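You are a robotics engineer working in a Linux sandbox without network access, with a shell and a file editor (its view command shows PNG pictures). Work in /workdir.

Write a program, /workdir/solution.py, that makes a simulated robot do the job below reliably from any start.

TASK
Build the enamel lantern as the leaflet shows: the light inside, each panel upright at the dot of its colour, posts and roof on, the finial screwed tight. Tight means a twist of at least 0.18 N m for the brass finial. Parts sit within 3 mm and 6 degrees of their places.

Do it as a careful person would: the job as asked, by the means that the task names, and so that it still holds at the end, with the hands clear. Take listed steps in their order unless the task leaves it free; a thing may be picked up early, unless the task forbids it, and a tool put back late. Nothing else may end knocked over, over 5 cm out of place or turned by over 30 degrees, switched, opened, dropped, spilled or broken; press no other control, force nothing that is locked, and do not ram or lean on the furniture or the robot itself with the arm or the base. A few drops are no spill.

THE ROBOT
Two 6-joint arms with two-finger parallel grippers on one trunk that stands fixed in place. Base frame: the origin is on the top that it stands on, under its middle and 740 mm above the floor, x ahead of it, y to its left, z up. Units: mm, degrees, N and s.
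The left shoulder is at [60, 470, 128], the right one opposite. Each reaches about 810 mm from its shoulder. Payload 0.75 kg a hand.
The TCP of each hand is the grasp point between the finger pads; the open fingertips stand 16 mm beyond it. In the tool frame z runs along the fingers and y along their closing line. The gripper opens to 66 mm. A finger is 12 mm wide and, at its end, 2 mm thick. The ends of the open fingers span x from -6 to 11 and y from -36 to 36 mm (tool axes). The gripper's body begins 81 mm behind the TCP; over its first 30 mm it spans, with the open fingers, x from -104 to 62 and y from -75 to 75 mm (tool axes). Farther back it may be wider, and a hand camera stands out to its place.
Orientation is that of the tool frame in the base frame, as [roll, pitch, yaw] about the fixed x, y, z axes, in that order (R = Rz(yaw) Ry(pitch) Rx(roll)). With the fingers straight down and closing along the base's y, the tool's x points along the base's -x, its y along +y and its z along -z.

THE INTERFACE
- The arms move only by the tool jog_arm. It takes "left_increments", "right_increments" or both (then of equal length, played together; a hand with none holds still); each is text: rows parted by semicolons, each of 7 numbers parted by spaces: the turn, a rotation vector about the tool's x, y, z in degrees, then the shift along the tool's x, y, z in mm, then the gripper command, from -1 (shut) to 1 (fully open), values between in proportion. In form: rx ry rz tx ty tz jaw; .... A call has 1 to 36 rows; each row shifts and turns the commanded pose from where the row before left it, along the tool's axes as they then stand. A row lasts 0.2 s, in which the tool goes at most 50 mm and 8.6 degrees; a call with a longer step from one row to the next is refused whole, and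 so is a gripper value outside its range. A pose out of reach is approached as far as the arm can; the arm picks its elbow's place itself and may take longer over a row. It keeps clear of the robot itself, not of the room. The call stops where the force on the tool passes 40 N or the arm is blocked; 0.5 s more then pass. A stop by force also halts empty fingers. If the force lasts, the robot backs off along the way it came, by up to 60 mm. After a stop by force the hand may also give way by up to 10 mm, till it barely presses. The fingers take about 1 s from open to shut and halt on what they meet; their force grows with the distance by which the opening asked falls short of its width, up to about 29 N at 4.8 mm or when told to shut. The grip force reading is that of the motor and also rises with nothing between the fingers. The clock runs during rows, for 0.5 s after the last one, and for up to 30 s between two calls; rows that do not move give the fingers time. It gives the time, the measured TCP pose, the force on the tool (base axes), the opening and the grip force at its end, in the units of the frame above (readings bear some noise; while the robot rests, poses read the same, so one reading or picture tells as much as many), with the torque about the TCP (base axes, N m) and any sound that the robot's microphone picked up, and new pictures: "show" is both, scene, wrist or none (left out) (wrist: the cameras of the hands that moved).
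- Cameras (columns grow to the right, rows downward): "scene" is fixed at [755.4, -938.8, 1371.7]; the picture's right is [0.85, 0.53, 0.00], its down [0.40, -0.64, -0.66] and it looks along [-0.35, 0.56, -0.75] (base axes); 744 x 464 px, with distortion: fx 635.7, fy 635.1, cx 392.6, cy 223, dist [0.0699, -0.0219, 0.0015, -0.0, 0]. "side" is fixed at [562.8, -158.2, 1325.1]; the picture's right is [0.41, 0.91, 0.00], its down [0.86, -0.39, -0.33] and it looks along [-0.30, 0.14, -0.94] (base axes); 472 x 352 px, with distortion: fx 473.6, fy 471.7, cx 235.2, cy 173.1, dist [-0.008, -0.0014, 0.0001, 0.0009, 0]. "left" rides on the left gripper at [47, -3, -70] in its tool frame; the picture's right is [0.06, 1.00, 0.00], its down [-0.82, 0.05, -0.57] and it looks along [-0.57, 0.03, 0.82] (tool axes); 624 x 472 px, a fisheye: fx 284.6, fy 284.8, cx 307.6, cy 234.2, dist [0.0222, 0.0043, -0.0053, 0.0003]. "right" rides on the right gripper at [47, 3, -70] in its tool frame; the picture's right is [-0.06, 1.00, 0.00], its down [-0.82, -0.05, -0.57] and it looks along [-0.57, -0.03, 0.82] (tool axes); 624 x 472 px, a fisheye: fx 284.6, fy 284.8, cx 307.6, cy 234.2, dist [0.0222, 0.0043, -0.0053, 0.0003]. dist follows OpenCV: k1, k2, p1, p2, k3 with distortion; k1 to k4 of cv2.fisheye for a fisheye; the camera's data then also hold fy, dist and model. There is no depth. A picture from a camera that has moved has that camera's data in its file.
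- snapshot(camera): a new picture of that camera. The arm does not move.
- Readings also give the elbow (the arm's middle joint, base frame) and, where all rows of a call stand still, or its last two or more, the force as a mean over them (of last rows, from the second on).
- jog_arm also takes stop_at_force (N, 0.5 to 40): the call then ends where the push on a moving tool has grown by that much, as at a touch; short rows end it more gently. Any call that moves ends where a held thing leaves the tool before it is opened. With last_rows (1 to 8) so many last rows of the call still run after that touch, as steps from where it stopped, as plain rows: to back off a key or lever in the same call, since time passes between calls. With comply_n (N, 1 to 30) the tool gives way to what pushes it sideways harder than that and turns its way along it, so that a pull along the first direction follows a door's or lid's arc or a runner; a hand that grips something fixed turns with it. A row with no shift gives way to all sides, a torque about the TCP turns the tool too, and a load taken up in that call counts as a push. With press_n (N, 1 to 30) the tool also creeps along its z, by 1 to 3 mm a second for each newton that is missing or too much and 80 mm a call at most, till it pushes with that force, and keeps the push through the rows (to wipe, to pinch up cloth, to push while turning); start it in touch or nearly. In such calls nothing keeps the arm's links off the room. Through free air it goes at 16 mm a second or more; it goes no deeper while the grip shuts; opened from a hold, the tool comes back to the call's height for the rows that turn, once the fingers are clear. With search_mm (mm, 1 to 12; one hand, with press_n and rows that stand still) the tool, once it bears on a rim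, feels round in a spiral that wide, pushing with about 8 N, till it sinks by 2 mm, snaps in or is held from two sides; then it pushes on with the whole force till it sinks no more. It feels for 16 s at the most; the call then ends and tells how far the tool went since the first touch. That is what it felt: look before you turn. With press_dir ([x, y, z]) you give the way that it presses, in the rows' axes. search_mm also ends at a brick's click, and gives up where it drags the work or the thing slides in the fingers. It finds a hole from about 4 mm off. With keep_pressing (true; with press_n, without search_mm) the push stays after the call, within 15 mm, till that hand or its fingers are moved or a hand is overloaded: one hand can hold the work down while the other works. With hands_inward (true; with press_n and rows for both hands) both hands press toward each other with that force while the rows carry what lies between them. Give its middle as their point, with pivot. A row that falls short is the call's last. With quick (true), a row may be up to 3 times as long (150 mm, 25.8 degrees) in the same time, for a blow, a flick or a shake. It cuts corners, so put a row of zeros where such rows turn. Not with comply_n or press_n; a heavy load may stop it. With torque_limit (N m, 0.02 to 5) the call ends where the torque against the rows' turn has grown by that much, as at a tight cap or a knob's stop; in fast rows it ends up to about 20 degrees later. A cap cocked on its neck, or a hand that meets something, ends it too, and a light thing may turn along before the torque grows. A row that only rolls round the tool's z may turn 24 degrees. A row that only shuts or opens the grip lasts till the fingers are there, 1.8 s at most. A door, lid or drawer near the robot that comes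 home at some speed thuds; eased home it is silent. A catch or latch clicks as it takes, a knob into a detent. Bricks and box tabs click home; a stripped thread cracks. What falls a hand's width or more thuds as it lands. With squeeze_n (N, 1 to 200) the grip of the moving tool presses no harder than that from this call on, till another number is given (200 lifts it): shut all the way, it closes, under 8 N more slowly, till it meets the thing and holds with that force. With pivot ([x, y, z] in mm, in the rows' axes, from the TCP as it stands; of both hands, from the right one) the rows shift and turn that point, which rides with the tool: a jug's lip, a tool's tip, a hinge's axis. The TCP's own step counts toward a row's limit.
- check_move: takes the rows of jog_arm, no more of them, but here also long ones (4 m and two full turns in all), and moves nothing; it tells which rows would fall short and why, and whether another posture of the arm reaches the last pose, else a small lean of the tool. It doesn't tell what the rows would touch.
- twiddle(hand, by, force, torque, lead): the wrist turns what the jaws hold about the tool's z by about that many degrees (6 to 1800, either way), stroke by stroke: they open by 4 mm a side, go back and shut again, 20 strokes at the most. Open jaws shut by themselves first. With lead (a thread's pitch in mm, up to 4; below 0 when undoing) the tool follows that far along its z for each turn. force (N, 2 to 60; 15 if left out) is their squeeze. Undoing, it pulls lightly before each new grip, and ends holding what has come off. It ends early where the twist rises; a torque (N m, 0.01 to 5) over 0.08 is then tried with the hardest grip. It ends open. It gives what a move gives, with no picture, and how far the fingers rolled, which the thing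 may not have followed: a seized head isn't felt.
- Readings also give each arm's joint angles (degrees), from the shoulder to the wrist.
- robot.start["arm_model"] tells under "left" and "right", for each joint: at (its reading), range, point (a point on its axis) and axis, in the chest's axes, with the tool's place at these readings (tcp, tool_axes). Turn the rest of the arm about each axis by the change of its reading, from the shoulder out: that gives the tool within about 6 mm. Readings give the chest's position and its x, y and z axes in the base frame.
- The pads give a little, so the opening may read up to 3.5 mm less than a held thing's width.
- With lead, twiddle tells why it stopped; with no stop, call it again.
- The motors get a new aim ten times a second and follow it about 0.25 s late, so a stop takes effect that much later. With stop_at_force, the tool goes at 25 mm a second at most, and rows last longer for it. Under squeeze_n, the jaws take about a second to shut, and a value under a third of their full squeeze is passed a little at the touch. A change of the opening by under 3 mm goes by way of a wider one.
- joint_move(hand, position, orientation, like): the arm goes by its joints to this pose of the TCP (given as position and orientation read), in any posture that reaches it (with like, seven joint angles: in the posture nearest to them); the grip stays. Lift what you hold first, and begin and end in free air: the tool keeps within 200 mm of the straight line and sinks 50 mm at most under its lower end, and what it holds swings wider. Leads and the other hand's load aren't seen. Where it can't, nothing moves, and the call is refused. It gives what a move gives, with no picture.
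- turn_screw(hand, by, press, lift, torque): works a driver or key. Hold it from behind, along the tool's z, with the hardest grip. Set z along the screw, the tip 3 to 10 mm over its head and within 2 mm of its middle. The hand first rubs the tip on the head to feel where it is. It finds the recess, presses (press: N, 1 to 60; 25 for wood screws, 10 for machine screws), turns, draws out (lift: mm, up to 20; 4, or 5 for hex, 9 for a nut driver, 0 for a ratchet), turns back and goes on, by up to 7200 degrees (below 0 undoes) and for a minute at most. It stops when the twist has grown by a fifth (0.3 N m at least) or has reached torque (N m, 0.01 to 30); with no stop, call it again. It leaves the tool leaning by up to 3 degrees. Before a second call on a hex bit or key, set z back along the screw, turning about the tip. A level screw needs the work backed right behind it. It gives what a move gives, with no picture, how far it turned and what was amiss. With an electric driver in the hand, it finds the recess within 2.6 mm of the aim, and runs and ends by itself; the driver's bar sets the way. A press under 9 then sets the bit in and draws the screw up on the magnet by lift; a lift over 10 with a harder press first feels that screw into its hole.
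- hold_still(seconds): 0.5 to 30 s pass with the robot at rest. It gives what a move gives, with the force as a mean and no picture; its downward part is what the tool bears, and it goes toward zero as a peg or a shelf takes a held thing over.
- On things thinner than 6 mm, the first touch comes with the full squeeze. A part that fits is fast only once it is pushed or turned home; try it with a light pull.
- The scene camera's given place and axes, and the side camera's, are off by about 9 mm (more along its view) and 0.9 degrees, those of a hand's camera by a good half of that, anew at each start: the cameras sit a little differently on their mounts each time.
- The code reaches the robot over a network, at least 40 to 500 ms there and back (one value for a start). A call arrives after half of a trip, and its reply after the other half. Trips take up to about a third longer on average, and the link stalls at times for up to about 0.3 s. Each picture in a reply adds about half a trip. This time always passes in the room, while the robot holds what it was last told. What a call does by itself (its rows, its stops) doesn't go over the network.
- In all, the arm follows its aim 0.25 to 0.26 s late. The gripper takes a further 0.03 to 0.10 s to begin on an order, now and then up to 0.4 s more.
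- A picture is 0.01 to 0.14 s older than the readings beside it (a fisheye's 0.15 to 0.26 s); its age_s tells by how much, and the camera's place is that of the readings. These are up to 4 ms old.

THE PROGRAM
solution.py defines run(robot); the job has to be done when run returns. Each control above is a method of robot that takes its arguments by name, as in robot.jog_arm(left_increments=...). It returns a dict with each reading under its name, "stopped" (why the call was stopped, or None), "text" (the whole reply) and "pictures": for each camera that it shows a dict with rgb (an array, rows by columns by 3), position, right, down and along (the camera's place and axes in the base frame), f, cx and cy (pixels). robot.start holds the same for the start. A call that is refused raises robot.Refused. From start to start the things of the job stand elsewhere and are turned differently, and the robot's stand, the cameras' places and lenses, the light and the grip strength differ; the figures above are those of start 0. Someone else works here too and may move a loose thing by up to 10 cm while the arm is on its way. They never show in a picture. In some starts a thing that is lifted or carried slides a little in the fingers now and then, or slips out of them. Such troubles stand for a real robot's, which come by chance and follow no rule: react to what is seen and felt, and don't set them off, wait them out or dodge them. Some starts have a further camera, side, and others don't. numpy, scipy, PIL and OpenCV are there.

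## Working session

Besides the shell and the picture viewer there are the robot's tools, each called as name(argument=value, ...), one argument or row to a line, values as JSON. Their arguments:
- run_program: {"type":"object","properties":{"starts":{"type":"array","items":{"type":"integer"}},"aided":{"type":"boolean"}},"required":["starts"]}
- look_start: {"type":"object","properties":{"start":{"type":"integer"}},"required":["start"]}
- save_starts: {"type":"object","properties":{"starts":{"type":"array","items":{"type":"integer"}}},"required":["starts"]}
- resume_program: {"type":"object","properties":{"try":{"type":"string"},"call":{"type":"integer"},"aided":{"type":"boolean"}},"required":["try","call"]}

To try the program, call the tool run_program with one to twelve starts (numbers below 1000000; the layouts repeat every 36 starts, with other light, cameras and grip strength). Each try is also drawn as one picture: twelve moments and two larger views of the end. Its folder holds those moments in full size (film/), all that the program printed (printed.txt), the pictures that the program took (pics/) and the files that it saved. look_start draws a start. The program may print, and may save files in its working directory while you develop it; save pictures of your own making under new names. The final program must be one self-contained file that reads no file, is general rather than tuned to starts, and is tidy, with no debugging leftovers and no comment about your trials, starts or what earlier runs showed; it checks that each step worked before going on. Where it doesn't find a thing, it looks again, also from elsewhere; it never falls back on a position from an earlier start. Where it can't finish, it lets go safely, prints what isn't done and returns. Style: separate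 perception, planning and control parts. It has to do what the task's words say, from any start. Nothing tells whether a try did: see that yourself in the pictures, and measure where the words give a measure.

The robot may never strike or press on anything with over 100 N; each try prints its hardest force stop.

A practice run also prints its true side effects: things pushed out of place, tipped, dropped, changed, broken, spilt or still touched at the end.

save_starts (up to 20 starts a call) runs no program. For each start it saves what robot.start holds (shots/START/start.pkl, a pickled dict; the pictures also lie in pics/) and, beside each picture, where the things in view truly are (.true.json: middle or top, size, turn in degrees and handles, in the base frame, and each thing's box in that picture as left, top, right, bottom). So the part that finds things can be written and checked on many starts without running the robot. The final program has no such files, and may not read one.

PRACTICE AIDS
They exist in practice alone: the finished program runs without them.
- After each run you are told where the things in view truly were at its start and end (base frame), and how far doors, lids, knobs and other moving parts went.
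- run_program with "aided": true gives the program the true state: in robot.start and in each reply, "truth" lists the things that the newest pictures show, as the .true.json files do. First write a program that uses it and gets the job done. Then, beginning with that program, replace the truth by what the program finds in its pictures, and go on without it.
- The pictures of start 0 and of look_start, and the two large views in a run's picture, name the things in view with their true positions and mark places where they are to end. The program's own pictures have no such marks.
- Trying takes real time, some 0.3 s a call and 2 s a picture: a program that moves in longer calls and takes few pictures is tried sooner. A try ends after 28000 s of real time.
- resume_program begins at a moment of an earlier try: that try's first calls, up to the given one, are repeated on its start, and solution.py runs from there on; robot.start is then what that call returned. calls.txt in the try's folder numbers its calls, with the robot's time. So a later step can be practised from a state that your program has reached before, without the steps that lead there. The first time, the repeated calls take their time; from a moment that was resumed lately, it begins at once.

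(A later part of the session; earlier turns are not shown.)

```bash
cd /workdir; ls; ls runs | tail -30; wc -l src/*.py; ls dev | head -200
```

```text
build.py
dev
pics
runs
shots
solution.py
src
start0
summ.py
summ2.py
036_start119
036_start120
036_start121
036_start122
036_start123
036_start125
037_start126
037_start128
037_start131
037_start132
037_start133
037_start134
037_start135
037_start137
037_start138
037_start139
037_start141
037_start142
038_start144
038_start145
038_start146
038_start147
038_start148
038_start149
038_start150
038_start151
038_start152
038_start153
038_start154
038_start155
   156 src/10_geometry.py
   124 src/20_robot.py
   131 src/30_kit.py
   288 src/35_parts.py
   552 src/40_perception.py
   417 src/50_planning.py
   168 src/60_control.py
   242 src/70_survey.py
   298 src/80_fitting.py
   167 src/90_job.py
  2543 total
V.npy
__pycache__
a1.pkl
a2.pkl
crop.py
d16.pkl
e1.py
e10.py
e2.py
e3.py
e4.py
e5.py
e6.py
e7.py
e8.py
e9.py
ed.py
edge0.py
fits7.pkl
hooks.py
kin0.py
lay.py
ld.py
lg.sh
lib0.py
lz.py
mount.pkl
mounts7.pkl
mv.py
nv.py
o1.txt
o2.txt
o60.npy
old_job.py
shapes0.py
sheet.py
sm.py
sol.py
spots.npy
src_0
src_1
src_2
src_3
st.py
t1.py
t10.py
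t11.py
t12.py
t13.py
t14.py
t15.py
t16.py
t17.py
t18.py
t2.py
t20.py
t21.py
t22.py
t23.py
t24.py
t25.py
t26.py
t27.py
t28.py
t29.py
t3.py
t30.py
t31.py
t32.py
t33.py
t34.py
t35.py
t36.py
t37.py
t38.py
t4.py
t40.py
t41.py
t42.py
t43.py
t44.py
t45.py
t46.py
t47.py
t48.py
t5.py
t50.py
t51.py
t52.py
t53.py
t54.py
t55.py
t56.py
t57.py
t6.py
t60.py
t61.py
t62.py
t63.py
t64.py
t65.py
t66.py
t67.py
t68.py
t69.py
t7.py
t70.py
t71.py
t72.py
t8.py
t80.py
t81.py
t82.pkl
t82.py
t83.npy
t83.py
t84.py
t85.py
t86.py
t87.pkl
t87.py
t88.py
t9.py
t90.py
t91.py
t92.py
t93.py
t94.py
t95.py
t96.py
tex_blue.npy
tex_teal.npy
tex_yellow.npy
tr.py
undefined.py
v0.py
w.sh
x1.py
x2.py
x3.py
x4.py
x5.py
x6.py
x7.py
z1.py
z2.py
```

```bash
cd /workdir; cat src/80_fitting.py
```

```text
class Fitter:
    """Moves parts with the hand that is at work: into its fingers, and from there to the table or to their seats."""
    # Where a part is aimed, about its seat, till it goes in.
    PROBES = [0 * X, 0 * X, *(r * heading(a + 30 * r) for r in (1.8, 3.6) for a in (0, 180, 60, 240, 120, 300))]

    def __init__(self, surveyor):
        self.surveyor, self.world = surveyor, surveyor.world
        self.seat, self.spin = None, np.eye(4)  # where the load is to go, and its turn about its axis there

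    @property
    def hand(self):
        return self.surveyor.hand

    def arrive(self, pose):
        return self.hand.arrive(self.hand.router(self.world), pose)

    def sight(self, thing, view):
        """Finds a thing anew from above, just before it is taken."""
        part = thing.part
        if thing.pose[2, 2] > 0.99:
            spread, pivot = np.minimum(part.slop, (2, 2, 5, 4, 4, 2)), None
        else:
            spread, pivot = (1.5, 1.5, 3, 4, 4, 1.5), frame(position=thing.middle)
        seen = track(part, thing.pose, view, spread, pivot, self.world.solids(thing))
        note('pick', view, part, seen.pose)
        log('pick', thing, seen.colours, seen.outline, twist(inv(thing.pose) @ seen.pose))
        if seen.outline < 0.15 or seen.outline < 0.38 and seen.colours < max(0.15, 0.6 - seen.outline):
            thing.seat, thing.lost = None, True
            raise Trouble(f"the {thing} is not where it was")
        thing.pose = seen.pose

    def pick(self, thing, hold):
        """Takes the thing by this hold and lifts it."""
        hand, part = self.hand, thing.part
        hand.asked_opening = part.opening
        self.sight(thing, self.arrive(way_down(thing.pose @ hold)[0]))
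        for heed in (1, 0.5, 0.5, 0.5):
            hand.run_in(way_down(thing.pose @ hold), heed=heed)
            miss = inv(thing.pose @ hold) @ hand.pose
            log('  at grasp', twist(miss))
            if norm(miss[:3, 3] / part.leeway) < 1:
                break
        hand.set_opening(0)
        hand.thing, hand.held = thing, squared(part, inv(hand.pose) @ thing.pose)
        if not hand.loaded:
            hand.set_opening(part.opening)
            raise Trouble(f"the {thing} is not in the fingers")
        if thing.seat is None:
            thing.home, height = thing.pose, RUN_UP
        else:
            thing.seat, height = None, part.entry + part.run_up
        self.see_load(hand.rise(height, look=True))

    def see_load(self, view, hemmed_in=False):
        """Finds how the load lies in the hand; it may have slid.  Hemmed in by other parts it is
        easily mistaken, so there only a plain sight counts for that."""
        hand, thing, part = self.hand, self.hand.thing, self.hand.thing.part
        if not hand.loaded:
            raise Trouble(f"the {thing} is not in the fingers")
        pads, blockers = view.tool @ frame(position=PAD), self.world.solids(thing)
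        seen, slid = (track(part, view.tool @ hand.held, view, give, pads, blockers)
                      for give in (part.give, np.maximum(part.give, (0, 5, 0, 5, 0, 7))))
        if slid.outline > max(seen.outline + 0.15, 0.5 * hemmed_in):
            log('  wider', seen.colours, seen.outline, slid.colours, slid.outline, twist(inv(seen.pose) @ slid.pose))
            seen = slid
        note('held', view, part, seen.pose)
        log('  held', hand.opening, seen.colours, seen.outline, (inv(view.tool) @ seen.pose)[:3, 3], twist(inv(view.tool @ hand.held) @ seen.pose)[[0, 1, 5]])
        if max(seen.colours, seen.outline) < 0.15:
            raise Trouble(f"the {thing} does not lie in the hand as it should")
        hand.held, thing.pose = inv(view.tool) @ seen.pose, seen.pose

    def plan_way(self, way):
        hand = self.hand
        spin = plan_delivery(hand.arm, self.world, hand.thing, hand.held, hand.joints, way, self.spin)
        if spin is None:
            raise Trouble(f"the {hand.thing} cannot be brought there as it is held")
        self.spin = spin

    def set_down(self, place):
        """Stands the load at a place on the table, or on the tray if there is one."""
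        hand, thing = self.hand, self.hand.thing

        def above(height):
            return shifted(place, height * Z) @ self.spin @ inv(hand.held)

        self.plan_way(way_down(place, RUN_UP + TRAY_TOP))
        self.see_load(self.arrive(above(RUN_UP + TRAY_TOP)))
        hand.run_in([above(RUN_UP + TRAY_TOP), above(2 * TRAY_TOP)])
        for level in (TRAY_TOP, 0):
            hand.slide([above(level - 5)], 2.5, heed=0)
            rest = (hand.pose @ hand.held)[:3, 3]
            log('  set down', level, rest)
            if rest[2] - place[2, 3] > level - 2:
                break
        hand.set_opening(thing.part.opening)
        thing.pose, hand.thing = frame((place @ self.spin)[:3, :3], rest), None
        hand.rise(RUN_UP)

    def put_back(self):
        """Sets the load down at a free spot, else where it came from."""
        hand, thing = self.hand, self.hand.thing
        ways = itertools.islice(free_spots(self.world, thing, [np.eye(4)]), 0 if thing.part is ROOF else 30)
        self.set_down(next((way[-1] for way in ways
                            if plan_delivery(hand.arm, self.world, thing, hand.held, hand.joints, way, self.spin)
                            is not None), thing.home))

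    def over_seat(self, offset):
        """The tool's pose that puts the load at this offset from its seat."""
        return self.world.base_pose @ self.seat @ frame(position=offset) @ self.spin @ inv(self.hand.held)

    def placement(self):
        """The load's pose in the frame of its seat."""
        return inv(self.world.base_pose @ self.seat) @ self.hand.pose @ self.hand.held

    def offset(self):
        return self.placement()[:3, 3]

    def see_both(self, view, hemmed_in=True):
        """Finds the load and the lantern in one view, unless the load hides it."""
        self.see_load(view, hemmed_in)
        if self.hand.thing.part is not ROOF:
            self.surveyor.see_lantern(view)
        log('   seen', self.offset())

    def take_aim(self, aim):
        """Runs in toward the seat till the load hovers over this point of it, or as near as a few
        runs bring it.  A part that has to pass between others tries that out beside them first."""
        part = self.hand.thing.part
        for count, aside in enumerate([part.aside / 2] * bool(part.aside) + [0] * 5):
            offsets = [pose[:3, 3] for pose in way_in(part, frame(position=aim + aside * X))[:3]]
            self.see_both(self.hand.run_in([self.over_seat(offset) for offset in offsets],
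                                           heed=0.5 if count else 1, look=True))
            if not aside and norm((self.offset() - offsets[-1]) * [1, 1, 0.3]) < 1 + 0.15 * count:
                return

    def lead_in(self, seat):
        """Carries the load to its seat in the base and starts it in."""
        hand, part = self.hand, self.hand.thing.part
        self.seat, way = seat, way_in(part, self.world.base_pose @ seat)
        self.plan_way(way)
        log(' insert', hand.thing, hand.side, hand.reach(self.over_seat((0, 0, 0))), angle_between(hand.held[:3, 2], -Z))
        view = hand.travel(hand.router(self.world), hand.reach(way[0] @ self.spin @ inv(hand.held)), look=True)
        self.see_both(view, hemmed_in=False)
        ahead = unit((inv(way[0]) @ hand.pose)[:3, 0] * [-1, -1, 0])
        for aim in self.PROBES:
            self.take_aim(aim + part.beyond * ahead)
            hand.sink(self.offset()[2] - part.entry + 8, 2.5)
            log('   tried', self.offset(), hand.reply[hand.side + '_force'])
            depth = part.entry - self.offset()[2]
            if depth > part.bite:
                return
            hand.sink(-18, 4)
            if depth < -2 * HOVER:
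                break  # it has met something above its seat's rim
        raise Trouble(f"the {hand.thing} does not go in")

    def put_home(self):
        """Lowers the load that is started in, lets go of it and checks that it sits there."""
        hand, world, thing, part = self.hand, self.world, self.hand.thing, self.hand.thing.part
        x, y, _ = self.offset() / 2
        for again in (0, 1, 1):
            heights = [self.offset()[2] + 4] * 2 * again + [part.release]
            self.see_both(hand.slide([self.over_seat((x, y, z)) for z in heights], 4, heed=0, look=True))
            log('   home', self.offset(), hand.reply[hand.side + '_force'], bearing((inv(self.spin) @ self.placement())[:3, 0]))
            stuck = self.offset()[2] > max(part.release, 0) + part.short
            turned = part is ROOF and abs(bearing((inv(self.spin) @ self.placement())[:3, 0])) > 2.2
            if not stuck and not turned:
                break
        if stuck:
            hand.rise(part.entry + part.run_up - self.offset()[2])
            raise Trouble(f"the {thing} does not go all the way in")
        hand.set_opening(part.width + 5)
        world.set_seat(thing, world.base_pose @ self.seat @ self.spin)
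        hand.thing = None
        view = hand.rise(part.run_up, look=True)
        if part is not ROOF:
            self.surveyor.see_lantern(view)
        seen = track(part, thing.pose, view, [2, 4, 2, 1, 1, 4], thing.pose, world.thing_solids(thing))
        note('done', view, part, seen.pose)
        log('  RELEASED', seen.colours, seen.outline, twist(inv(thing.pose) @ seen.pose))
        if max(seen.colours, seen.outline) > 0.15 and seen.pose[2, 3] - thing.pose[2, 3] < 6:
            return
        if isinstance(part, (Panel, Post)):  # these are hard to make out from straight above
            self.surveyor.audit()
        else:
            thing.seat, thing.lost = None, True
            raise Trouble(f"the {thing} does not sit in its place")

    def straighten(self, panel):
        """Brings a leaning panel upright between the fingers, which stop just short of gripping it."""
        side, hold = plan_approach(self.surveyor.arms(), self.world, panel, way_down(panel.pose), Panel.STRADDLES,
                                   Panel.STRADDLE)
        hand = self.surveyor.use(side)
        hand.asked_opening = Panel.STRADDLE
        self.surveyor.see_lantern(self.arrive(way_down(panel.pose @ hold)[0]))
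        hand.run_in(way_down(panel.pose @ hold))
        for gap in (8, 11.5, 15, 24):
            hand.set_opening(gap + 10 * abs(hold[2, 1]))
        hand.rise(RUN_UP)

    def back_off(self):
        """Gets the hand clear after a mishap; a load that has left the fingers counts as lost."""
        hand = self.hand
        if hand.thing is not None and not hand.loaded:
            hand.thing.lost, hand.thing = True, None
        elif hand.thing is None and hand.asked_opening == 0:
            hand.set_opening(hand.opening + 8)
        if hand.router(self.world).clearance(hand.joints) < TRANSIT_MARGIN or any(t.lost for t in self.world.things):
            hand.rise(2 * RUN_UP)


class Screwer:
    """Turns the finial, which sits on the start of its thread, down and tight."""
    SEATED = ROOF.SEAT + ROOF.height + 5.5  # below this height the finial may be on the roof
    TIGHT, ENOUGH = 0.27, 0.2  # the twist aimed at, and the least that is accepted, in N m
    # Where its foot is held in the tool frame, and how far off it may be.  A deep grip slips later.
    SHALLOW, DEEP = ((2.5, 0, 20), (1.5, 1.5, 1.7)), ((2.5, 0, 18.6), (1.7, 1.8, 1.2))

    def __init__(self, surveyor, finial):
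        self.surveyor, self.world, self.hand, self.finial = surveyor, surveyor.world, surveyor.hand, finial
        self.first, self.last = wrist_range(self.hand.arm, self.grip(self.SHALLOW[0]))
        self.frictions = []  # the wrist's own, felt while it turns back

    def grip(self, foot):
        """The tool's pose that has the finial's foot at this point, with the hand turned as it is."""
        rotation = tool_rotation(bearing(-self.hand.arm.pose(self.hand.aim)[:3, 0]))
        return frame(rotation, self.finial.pose[:3, 3] - rotation @ foot)

    def regrip(self, foot, leeway):
        """Opens, turns back and grips the finial anew; returns where it lies in the tool frame."""
        hand, finial = self.hand, self.finial
        hand.set_opening(FINIAL.opening)
        angle = self.first - hand.wrist
        hand.roll(angle, 20)
        if angle < -8:
            self.frictions.append(-hand.twisting)
        turned = self.grip(foot)[:3, :3]
        for heed in (1, 0.6, 0.5, 0.5, 0.5, 0.5, 0.5):
            view = hand.run_in(way_down(frame(turned, finial.pose[:3, 3] - turned @ foot), 12), heed=heed, look=True)
            self.surveyor.see_lantern(view)
            seen = track(FINIAL, finial.pose, view, (0.2, 0.2, 0.2, 2, 2, 1))
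            place = (inv(view.tool) @ seen.pose)[:3, 3]
            note('screw', view, FINIAL, seen.pose)
            log('  regrip', seen.outline, place, (inv(self.world.base_pose) @ seen.pose)[:3, 3])
            if seen.outline < 0.35:
                raise Trouble("the finial is not where it was")
            self.world.set_seat(finial, seen.pose)
            if norm((place - foot) / leeway) < 1:
                hand.set_opening(0)
                if abs(hand.opening - FINIAL.width + 1) > 2:
                    raise Trouble("the finial is not in the fingers")
                return place * [1, 0, 1]
        raise Trouble("the fingers do not get round the finial")

    def run_down(self):
        """Turns stroke by stroke till the finial meets the roof."""
        hand, finial = self.hand, self.finial
        stroke = self.last - self.first
        lead = FINIAL.PITCH * stroke / 360
        for _ in range(int(12 / lead)):
            about = self.regrip(*self.SHALLOW)
            push = 3 * (finial.seat[2, 3] > FINIAL.THREAD_START - 1.5)
            try:
                hand.roll(self.last - hand.wrist, 8, about, lead + push, torque_limit=0.13)
                self.world.set_seat(finial, shifted(finial.pose, -lead * Z))
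                log('  stroke', hand.twisting, finial.seat[2, 3])
            except Stop as stop:
                if "torque" not in str(stop):
                    raise
                if finial.seat[2, 3] < self.SEATED:
                    return
        raise Trouble("the finial does not go down its thread")

    def tighten(self):
        """Turns in small steps and feels the twist after each; returns the most that it held twice running."""
        hand, best = self.hand, 0
        for grip_place in (self.SHALLOW, self.DEEP, self.DEEP, self.DEEP):
            about, twists = self.regrip(*grip_place), [0]
            friction = np.clip(np.median(self.frictions or [0.15]), 0.07, 0.2)
            for _ in range(10):
                hand.roll(5, 2, about)
                twists.append(hand.twisting - friction)
                best = max(best, np.mean(twists[-2:]))
                log('  twist', twists[-1], friction, hand.opening, hand.reply.get('heard'))
                if best >= self.TIGHT:
                    return best
        return best

    def screw(self):
        self.run_down()
        reached = self.tighten()
        self.hand.set_opening(FINIAL.opening)
        self.hand.rise(2 * FINIAL.run_up)
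        if reached < self.ENOUGH:
            raise Trouble(f"the finial takes a twist of only {reached:.2f} N m")
        return reached
```

```bash
cd /workdir; cat src/90_job.py src/70_survey.py
```

```text
# ----------------------------------------------------------------------------------------------
# The job
# ----------------------------------------------------------------------------------------------

class Job:
    """Does what is to be done next by the state of the world, so that it goes on from any mishap."""
    MISHAPS_IN_A_ROW, MISHAPS = 5, 20

    def __init__(self, robot):
        self.hands = {side: Hand(robot, side) for side in ("right", "left")}
        self.arms = {side: hand.arm for side, hand in self.hands.items()}
        for hand in self.hands.values():
            calibrate_mount(hand.arm, [hand.view()])
        self.world = World()
        self.surveyor = Surveyor(self.hands, self.world)
        self.fitter = Fitter(self.surveyor)
        self.steps, self.twist, self.checked = None, None, False
        self.mishaps = 0  # since the last step that worked

    def fetch(self, part, way):
        """Gets a part of this kind into a hand that can lead it along the way."""
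        world, surveyor, fitter = self.world, self.surveyor, self.fitter
        if part in (LIGHT, FINIAL) and world.loose(part)[0].home is None:
            surveyor.locate(world.loose(part)[0])
        for _ in range(3):
            plan = plan_fetch(self.arms.values(), world, world.loose(part), way)
            surveyor.use(plan.side)
            if part in (LIGHT, ROOF) and plan.way is way:  # once in the hand, these hide the rod
                surveyor.see_lantern(fitter.arrive(way[2] @ plan.spin @ plan.hold))
            fitter.pick(plan.thing, plan.hold)
            fitter.spin = plan.spin
            if plan.way is way:
                return
            log('staging', plan.side, plan.way[-1][:3, 3], angle_between(plan.hold[:3, 2], -Z))
            fitter.set_down(plan.way[-1])
        raise Trouble(f"the {part.name} cannot be brought to its place")

    def install(self, part, seat):
        if self.surveyor.hand.thing is None:
            if part is ROOF or part is POST and not self.world.fitted(Post):
                self.set_upright()
            self.fetch(part, way_in(part, self.world.base_pose @ seat))
        self.fitter.lead_in(seat)
        self.fitter.put_home()

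    def set_upright(self):
        """Straightens the panels that lean in their slots, till none does."""
        for _ in range(7):
            leaning = self.surveyor.audit()
            if not leaning:
                return
            for panel in leaning:
                self.fitter.straighten(panel)
        raise Trouble("a panel does not stay upright")

    def fault(self):
        """Looks the roofed lantern over and tells what is wrong with it, if anything."""
        leaning, roof = self.surveyor.audit_roofed(), self.world.roof
        if leaning:
            return f"a {leaning[0]} leans under the roof"
        if norm(roof.seat[:3, 3] - ROOF.SEAT * Z) > 3 or abs(wrapped(bearing(roof.seat[:3, 0]), 60)) > 5:
            return "the roof does not sit in its place"
        return None

    def check_roof(self):
        """Takes the roof off again if anything is wrong under it."""
        fault = self.fault()
        if fault:
            roof = self.world.roof
            way = way_down(roof.home, RUN_UP + TRAY_TOP)
            plan = plan_transfer(self.arms.values(), self.world, [roof], way, ROOF.grips, 2)
            if plan is not None:
                self.surveyor.use(plan.side)
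                self.fitter.pick(roof, plan.hold)
            raise Trouble(fault)
        self.checked = True

    def screw(self):
        """Screws the finial tight with the hand that is over it, else with one that reaches it."""
        finial, = self.world.fitted(Finial)
        way = way_down(finial.pose, FINIAL.run_up)
        if norm((self.surveyor.hand.pose - way[0] @ FINIAL.grips[0])[:3, 3]) > 15:
            side, hold = plan_approach(self.surveyor.arms(), self.world, finial, way, [(0, FINIAL.grips[0])], FULL_OPENING)
            self.surveyor.use(side).asked_opening = FULL_OPENING
            self.surveyor.see_lantern(self.fitter.arrive(way[0] @ hold))
        self.twist = Screwer(self.surveyor, finial).screw()

    def recover(self):
        """Gets clear after a mishap and finds out where things are now."""
        world, surveyor, hand = self.world, self.surveyor, self.surveyor.hand
        self.fitter.back_off()
        if hand.thing is not None and (self.mishaps > 2 or hand.thing.part is ROOF):
            self.fitter.put_back()
        surveyor.find_lantern()
        for thing in [thing for thing in world.things if thing.lost]:
            surveyor.locate(thing)
            for part, seat in self.steps:
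                off = inv(world.base_pose @ seat) @ thing.pose
                if part is thing.part and world.is_open(part, seat) and norm(off[:3, 3]) < 4 and off[2, 2] > 0.98:
                    thing.seat = nearest_turn(seat, seat @ off, part.turns[1])

    def open_steps(self):
        return [(part, seat) for part, seat in self.steps if self.world.is_open(part, seat)]

    def advance(self):
        """Does the next step."""
        if self.steps is None:
            self.surveyor.calibrate()
            self.surveyor.take_stock()
            self.steps = leaflet_steps(self.world, self.arms)
            return
        mark(self)
        if self.mishaps:
            self.recover()
        if self.world.roof and not self.checked:
            self.check_roof()
        elif self.open_steps():
            self.install(*self.open_steps()[0])
        else:
            self.screw()

    def build(self):
        """Builds the lantern; raises Trouble when the mishaps get too many."""
        spare = self.MISHAPS
        while self.twist is None:
            try:
                self.advance()
                self.mishaps = 0
            except Trouble as trouble:
                log('MISHAP', trouble)
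                self.mishaps, spare = self.mishaps + 1, spare - 1
                if self.mishaps >= self.MISHAPS_IN_A_ROW or not spare:
                    raise
                print(f"Trying again: {trouble}.")
        mark(self)
        fault = self.fault()
        if fault:
            raise Trouble(fault)

    def clear_away(self):
        """Puts back what is still in the hand and takes the hand out of the way."""
        hand = self.surveyor.hand
        if self.steps is not None:
            self.fitter.back_off()
        if hand.thing is not None:
            self.fitter.put_back()
        self.surveyor.park()

    def left_undone(self):
        if self.steps is None:
            return ["all of it"]
        return [f"fitting a {part.name}" for part, _ in self.open_steps()] + ["tightening the finial"] * (not self.twist)


def run(robot):
    job = Job(robot)
    try:
        job.build()
        print(f"The lantern is built; its finial took a twist of {job.twist:.2f} N m.")
    except Trouble as trouble:
        print(f"The lantern is not finished: {trouble}.  Not done: {', '.join(job.left_undone()) or 'mending that'}.")
    try:
        job.clear_away()
    except Trouble as trouble:
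        print(f"The hand could not be taken clear: {trouble}.")


class Surveyor:
    """Takes the cameras round and keeps the world up to date with what they see."""
    HALVES = {"right": ((-60, -440), (360, 40)), "left": ((-60, -40), (360, 440))}
    KIT = ((ANY_PANEL, 6, "right"), (POST, 6, "left"), (ROOF, 1, "left"), (LIGHT, 1, "right"), (FINIAL, 1, "right"))

    def __init__(self, hands, world):
        self.hands, self.world = hands, world
        self.hand = hands["left"]  # the one at work; the other is out of its way
        self.overviews = {}

    def use(self, side):
        if self.hand.side != side:
            self.park()
            self.hand = self.hands[side]
        return self.hand

    def arms(self):
        """Both arms, the one at work first."""
        return sorted((hand.arm for hand in self.hands.values()), key=lambda arm: arm is not self.hand.arm)

    def park(self):
        self.hand.travel(self.hand.router(self.world), self.hand.arm.rest)

    def visit(self, postures):
        hand, router = self.hand, self.hand.router(self.world)
        if not postures:
            raise Trouble(f"the {hand.side} camera finds no place to look from")
        return [hand.travel(router, joints, look=True) for joints in tour(hand.joints, postures)]

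    def look_round(self, target, distance, count, **angles):
        """Views of a point from so many sides."""
        self.hand.spread()
        return self.visit(viewpoints(self.hand.router(self.world), self.hand.joints, target, distance, count, **angles))

    def look_over(self, side, xs=(110, 240)):
        """Takes new views of this half of the table."""
        hand = self.use(side)
        hand.spread()
        router = Router(hand.arm, [TABLE, *FIXTURES, World.UNSEEN], FULL_OPENING)
        self.overviews[side] = self.visit([joints for x in xs for joints in viewpoints(
            router, hand.joints, np.array([x, -245.0 * hand.arm.sign, 50]), 330, 3, leans=(-20, 0, 20))])

    def glimpse_base(self):
        """Finds the bare base roughly: the view that shows it, and its pose there."""
        for target in np.array([(230, 0, 20), (170, 60, 20), (280, -60, 20), (170, -60, 20), (280, 60, 20)], float):
            view, = self.look_round(target, 330, 1, leans=(0, 15))
            fit = spot_base(view, target, 150)
            if fit:
                return view, fit.pose
        raise Trouble("the base is nowhere to be seen")

    def sight_base(self, side):
        """Looks at the bare base from several sides, which also shows where the camera sits on the
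        hand.  Returns the views that show the base, each with its fit."""
        hand = self.use(side)
        first, pose = self.glimpse_base()
        options = [first.joints] + look_options(hand.router(self.world), np.r_[pose[:2, 3], 20], 325)
        views = [first] + self.visit(spread_out(options, np.array(options) * [3, 1, 1, 1.5, 1, 0.5], 6)[1:])
        if not calibrate_mount(hand.arm, views):
            raise Trouble(f"the {side} camera does not show its fingers clearly")
        found = [(view, fit) for view in views if (fit := spot_base(view, pose[:3, 3], 70))]
        if len(found) < 4:
            raise Trouble(f"the {side} camera does not show the base clearly")
        return found

    def calibrate(self):
        """Finds the errors of both arms, the base and its dots, and takes the first overviews."""
        found = []
        for side in self.hands:
            found += self.sight_base(side)
            self.look_over(side)
        views, fits = zip(*found)
        arms = [hand.arm for hand in self.hands.values()]
        pose, errors = calibrate_arms(arms, views, fits)
        log('cal', errors, twist(pose))
        if any(np.median([error for error, view in zip(errors, views) if view.arm is arm]) > 5 for arm in arms):
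            raise Trouble("the views of the base do not agree")
        self.world.set_base(pose)
        self.world.dots = deal_colours(self.dot_shares(views))
        for view in itertools.chain(*self.overviews.values()):
            view.refresh()

    def dot_shares(self, views):
        pose = self.world.base_pose
        blockers = [BASE.rod.moved(pose), *self.world.thing_solids()]
        return np.array([colour_shares(carry(pose, BASE.dot(k)), Z, views, blockers) for k in range(6)])

    def seek(self, part, count, side, stances):
        """The poses of so many parts that are not yet accounted for.  Looks on this side first, and
        takes more overviews, from other places, where those at hand do not do."""
        poses, sides = [], sorted(self.hands, key=lambda other: other != side)
        for xs, side in itertools.product(((110, 240), (170, 290)), sides):
            if xs != (110, 240) or side not in self.overviews:
                self.look_over(side, xs)
            known = self.world.solids() + [solid.moved(pose) for pose in poses for solid in part.solids]
            poses += find_parts(part, count - len(poses), self.overviews[side], stances, *self.HALVES[side], known)
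            if len(poses) == count:
                return poses
        raise Trouble(f"a {part.name} is nowhere to be seen")

    def take_stock(self):
        world = self.world
        world.things = []
        for part, count, side in self.KIT:
            world.things += [Thing(part, pose) for pose in self.seek(part, count, side, part.rests())]
        views, panels = [*itertools.chain(*self.overviews.values())], world.loose(ANY_PANEL)
        shares = [colour_shares(carry(panel.pose, panel.part.enamel), panel.pose[:3, 0], views, world.solids(panel))
                  for panel in panels]
        for panel, colour in zip(panels, deal_colours(shares)):
            panel.part = PANELS[colour]
        world.clutter = [thing.part.holder.moved(thing.pose) for thing in world.things if thing.part.holder]
        world.spots = plain_spots(views, world.solids())
        log('stock', world.dots, *[f"\n   {t} {t.middle} {t.pose[:3, 2]}" for t in world.things])

    def nearer_side(self, point):
        return min(self.hands, key=lambda side: norm(self.hands[side].arm.shoulder - point) + 60 * (side != self.hand.side))

    def inspect(self, thing, span):
        """Looks from near by and from three sides for a thing that may lie any way round."""
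        part, middle = thing.part, thing.middle
        self.use(self.nearer_side(middle))
        views = self.look_round(middle, 145 + 2 * part.solids[0].half.max(), 3, leans=(-25, 0, 20), rolls=(-25, 0, 25))
        pose = find_stance(part, middle, span, views, self.world.solids(thing))
        if pose is not None:
            thing.pose, thing.lost = pose, False
        log('inspect', thing, pose is not None, thing.middle, thing.pose[:3, 2])

    def locate(self, thing):
        """Finds a thing near where it was last seen, else anywhere on the table."""
        thing.lost = True
        self.inspect(thing, 45)
        if thing.lost:
            self.overviews = {}
            part = thing.part
            thing.pose, = self.seek(part, 1, self.nearer_side(thing.middle), part.rests(fallen=True))
            self.inspect(thing, 30)
        if thing.lost:
            raise Trouble(f"the {thing} cannot be made out")

    def see_base(self, view):
        """Finds the base anew, so that it is known as this hand sees it here."""
        world, load = self.world, self.hand.thing
        if load is not None and load.part is LIGHT:  # it hides the rod, which is what shows the tilt
            guess, spread = world.base_pose, (0.05, 0.05, 1, 3, 3, 2)
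        else:
            guess, spread = world.anchor, (0.4, 0.4, 0.5, 2, 2, 1)
        fit = fit_edges(BASE, guess, [view], spread, (9, *WIDE), world.thing_solids())
        note('base', view, BASE, fit.pose)
        log('  base', fit.share, fit.support, fit.sought, twist(inv(world.base_pose) @ fit.pose))
        if fit.confirms:
            world.set_base(fit.pose, plainly=fit.support > 90)
        return fit

    def see_roof(self, view, roof):
        fit = fit_edges(ROOF, roof.pose, [view], [0.5, 0.5, 2, 3, 3, 2], (9, *WIDE), self.world.thing_solids(roof))
        note('roof', view, ROOF, fit.pose)
        log('  roof', fit.share, fit.support, fit.sought, twist(inv(roof.pose) @ fit.pose))
        return fit

    def see_lantern(self, view):
        """Finds the lantern anew from above: by its base, or by its roof once that is on.  Where too
        little of it shows, it is taken to be where it was."""
        world, roof = self.world, self.world.roof
        fit = self.see_roof(view, roof) if roof else self.see_base(view)
        if fit.refutes:
            raise Trouble("the lantern is not where it was")
        if roof and fit.confirms:
            world.set_base(shifted(world.base_pose, fit.pose[:3, 3] - roof.pose[:3, 3]))
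            world.set_seat(roof, fit.pose)

    def find_lantern(self):
        """Finds the lantern again where it may have been pushed."""
        world, hand, roof = self.world, self.hand, self.world.roof
        shape, pose = (ROOF, roof.pose) if roof else (BASE, world.base_pose)
        riders = [] if roof else world.riders()
        for distance in (300, 350):
            views = self.look_round(pose[:3, 3] + 40 * Z, distance, 2, leans=(-30, -15, 0),
                                    asides=(-32, 32) if hand.thing else (0,))
            for view in reversed(views):
                load = [solid.moved(view.tool @ hand.held) for solid in hand.thing.part.solids] if hand.thing else []
                found = find_pushed(shape, pose, view, riders, load)
                log('find lantern', None if found is None else twist(inv(pose) @ found))
                if found is not None:
                    world.set_base(found @ inv(pose) @ world.base_pose)
                    return None if roof else self.turn_by_dots(views)
        raise Trouble("the base is nowhere to be seen")

    def turn_by_dots(self, views):
        """Gives the base, which looks the same every 60 degrees, the turn that its dots show."""
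        world, shares = self.world, self.dot_shares(views)
        columns = [ENAMELS.index(colour) for colour in world.dots]
        sixths = max(range(-2, 4), key=lambda k: np.roll(shares, -k, 0)[range(6), columns].sum() - 0.3 * abs(k))
        world.set_base(world.base_pose @ spun(60 * sixths))

    def look_sides(self):
        """Views of the lantern's sides.  Once posts hide its far side, both cameras go round."""
        for arm in self.arms()[:2 if self.world.fitted(Post) else 1]:
            self.use(arm.side)
            yield from self.look_round(carry(self.world.base_pose, 85 * Z), 250, 3, leans=(-35, -20), rolls=(-10, 0, 10))

    def lean_scores(self, view):
        world = self.world
        return np.array([lean_scores(panel.part, panel.pose, view, world.solids(panel))
                         for panel in world.fitted(Panel)]).reshape(-1, len(LEANS))

    def audit(self):
        """Looks the open lantern over and returns the panels that lean.  Parts that are gone count as lost."""
        world, leans, reds = self.world, 0, 0
        panels, posts = world.fitted(Panel), world.fitted(Post)
        for view in self.look_sides():
            if self.see_base(view).confirms:
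                leans += self.lean_scores(view)
                reds += np.array([presence(POST, post.pose, view, world.solids(post)) for post in posts])
        if not np.any(leans):
            raise Trouble("the lantern is not where it was")
        log('leans', [(int(bearing(p.pose[:3, 3] - world.base_pose[:3, 3]) % 360), float(LEANS[s.argmax()] * np.sign(p.seat[:3, 0] @ p.seat[:3, 3])), round(float(s.max()), 1)) for p, s in zip(panels, leans)], 'reds', reds.T)
        gone = [post for post, (red, shown) in zip(posts, reds) if shown > 0.5 and red < 0.25 * shown]
        gone += [panel for panel, scores in zip(panels, leans) if scores.max() < 0.6]
        for thing in gone:
            thing.seat, thing.lost = None, True
        if gone:
            raise Trouble(f"a {gone[0]} is gone from the lantern")
        return [panel for panel, scores in zip(panels, leans) if abs(LEANS[scores.argmax()]) > 1.4]

    def audit_roofed(self):
        """Finds how the roof sits, and returns the panels that plainly lean under it."""
        world, roof, leans, shifts = self.world, self.world.roof, 0, []
        roof.seat = spun(bearing(roof.seat[:3, 0])) @ frame(position=ROOF.SEAT * Z)
        for view in self.look_sides():
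            fit = fit_edges(Roofed(world.riders()), levelled(world.base_pose), [view], [0.4, 0.4, 1, 3, 3, 2], (9, *WIDE))
            if fit.confirms:
                world.set_base(fit.pose)
                leans += self.lean_scores(view)
                shifts += roof_shift(view, world.base_pose, roof.seat, world.thing_solids())
        if not shifts:
            raise Trouble("the lantern is not where it was")
        world.set_seat(roof, roof.pose @ motion(np.median(shifts, 0)))
        margins = leans[:, np.abs(LEANS) > 3].max(1) - leans[:, np.abs(LEANS) < 2].max(1)
        log('roofed', margins, len(shifts), twist(roof.seat) - [0, 0, 0, 0, 0, ROOF.SEAT], wrapped(bearing(roof.seat[:3, 0]), 60))
        return [panel for panel, margin in zip(world.fitted(Panel), margins) if margin > 0.4]
```

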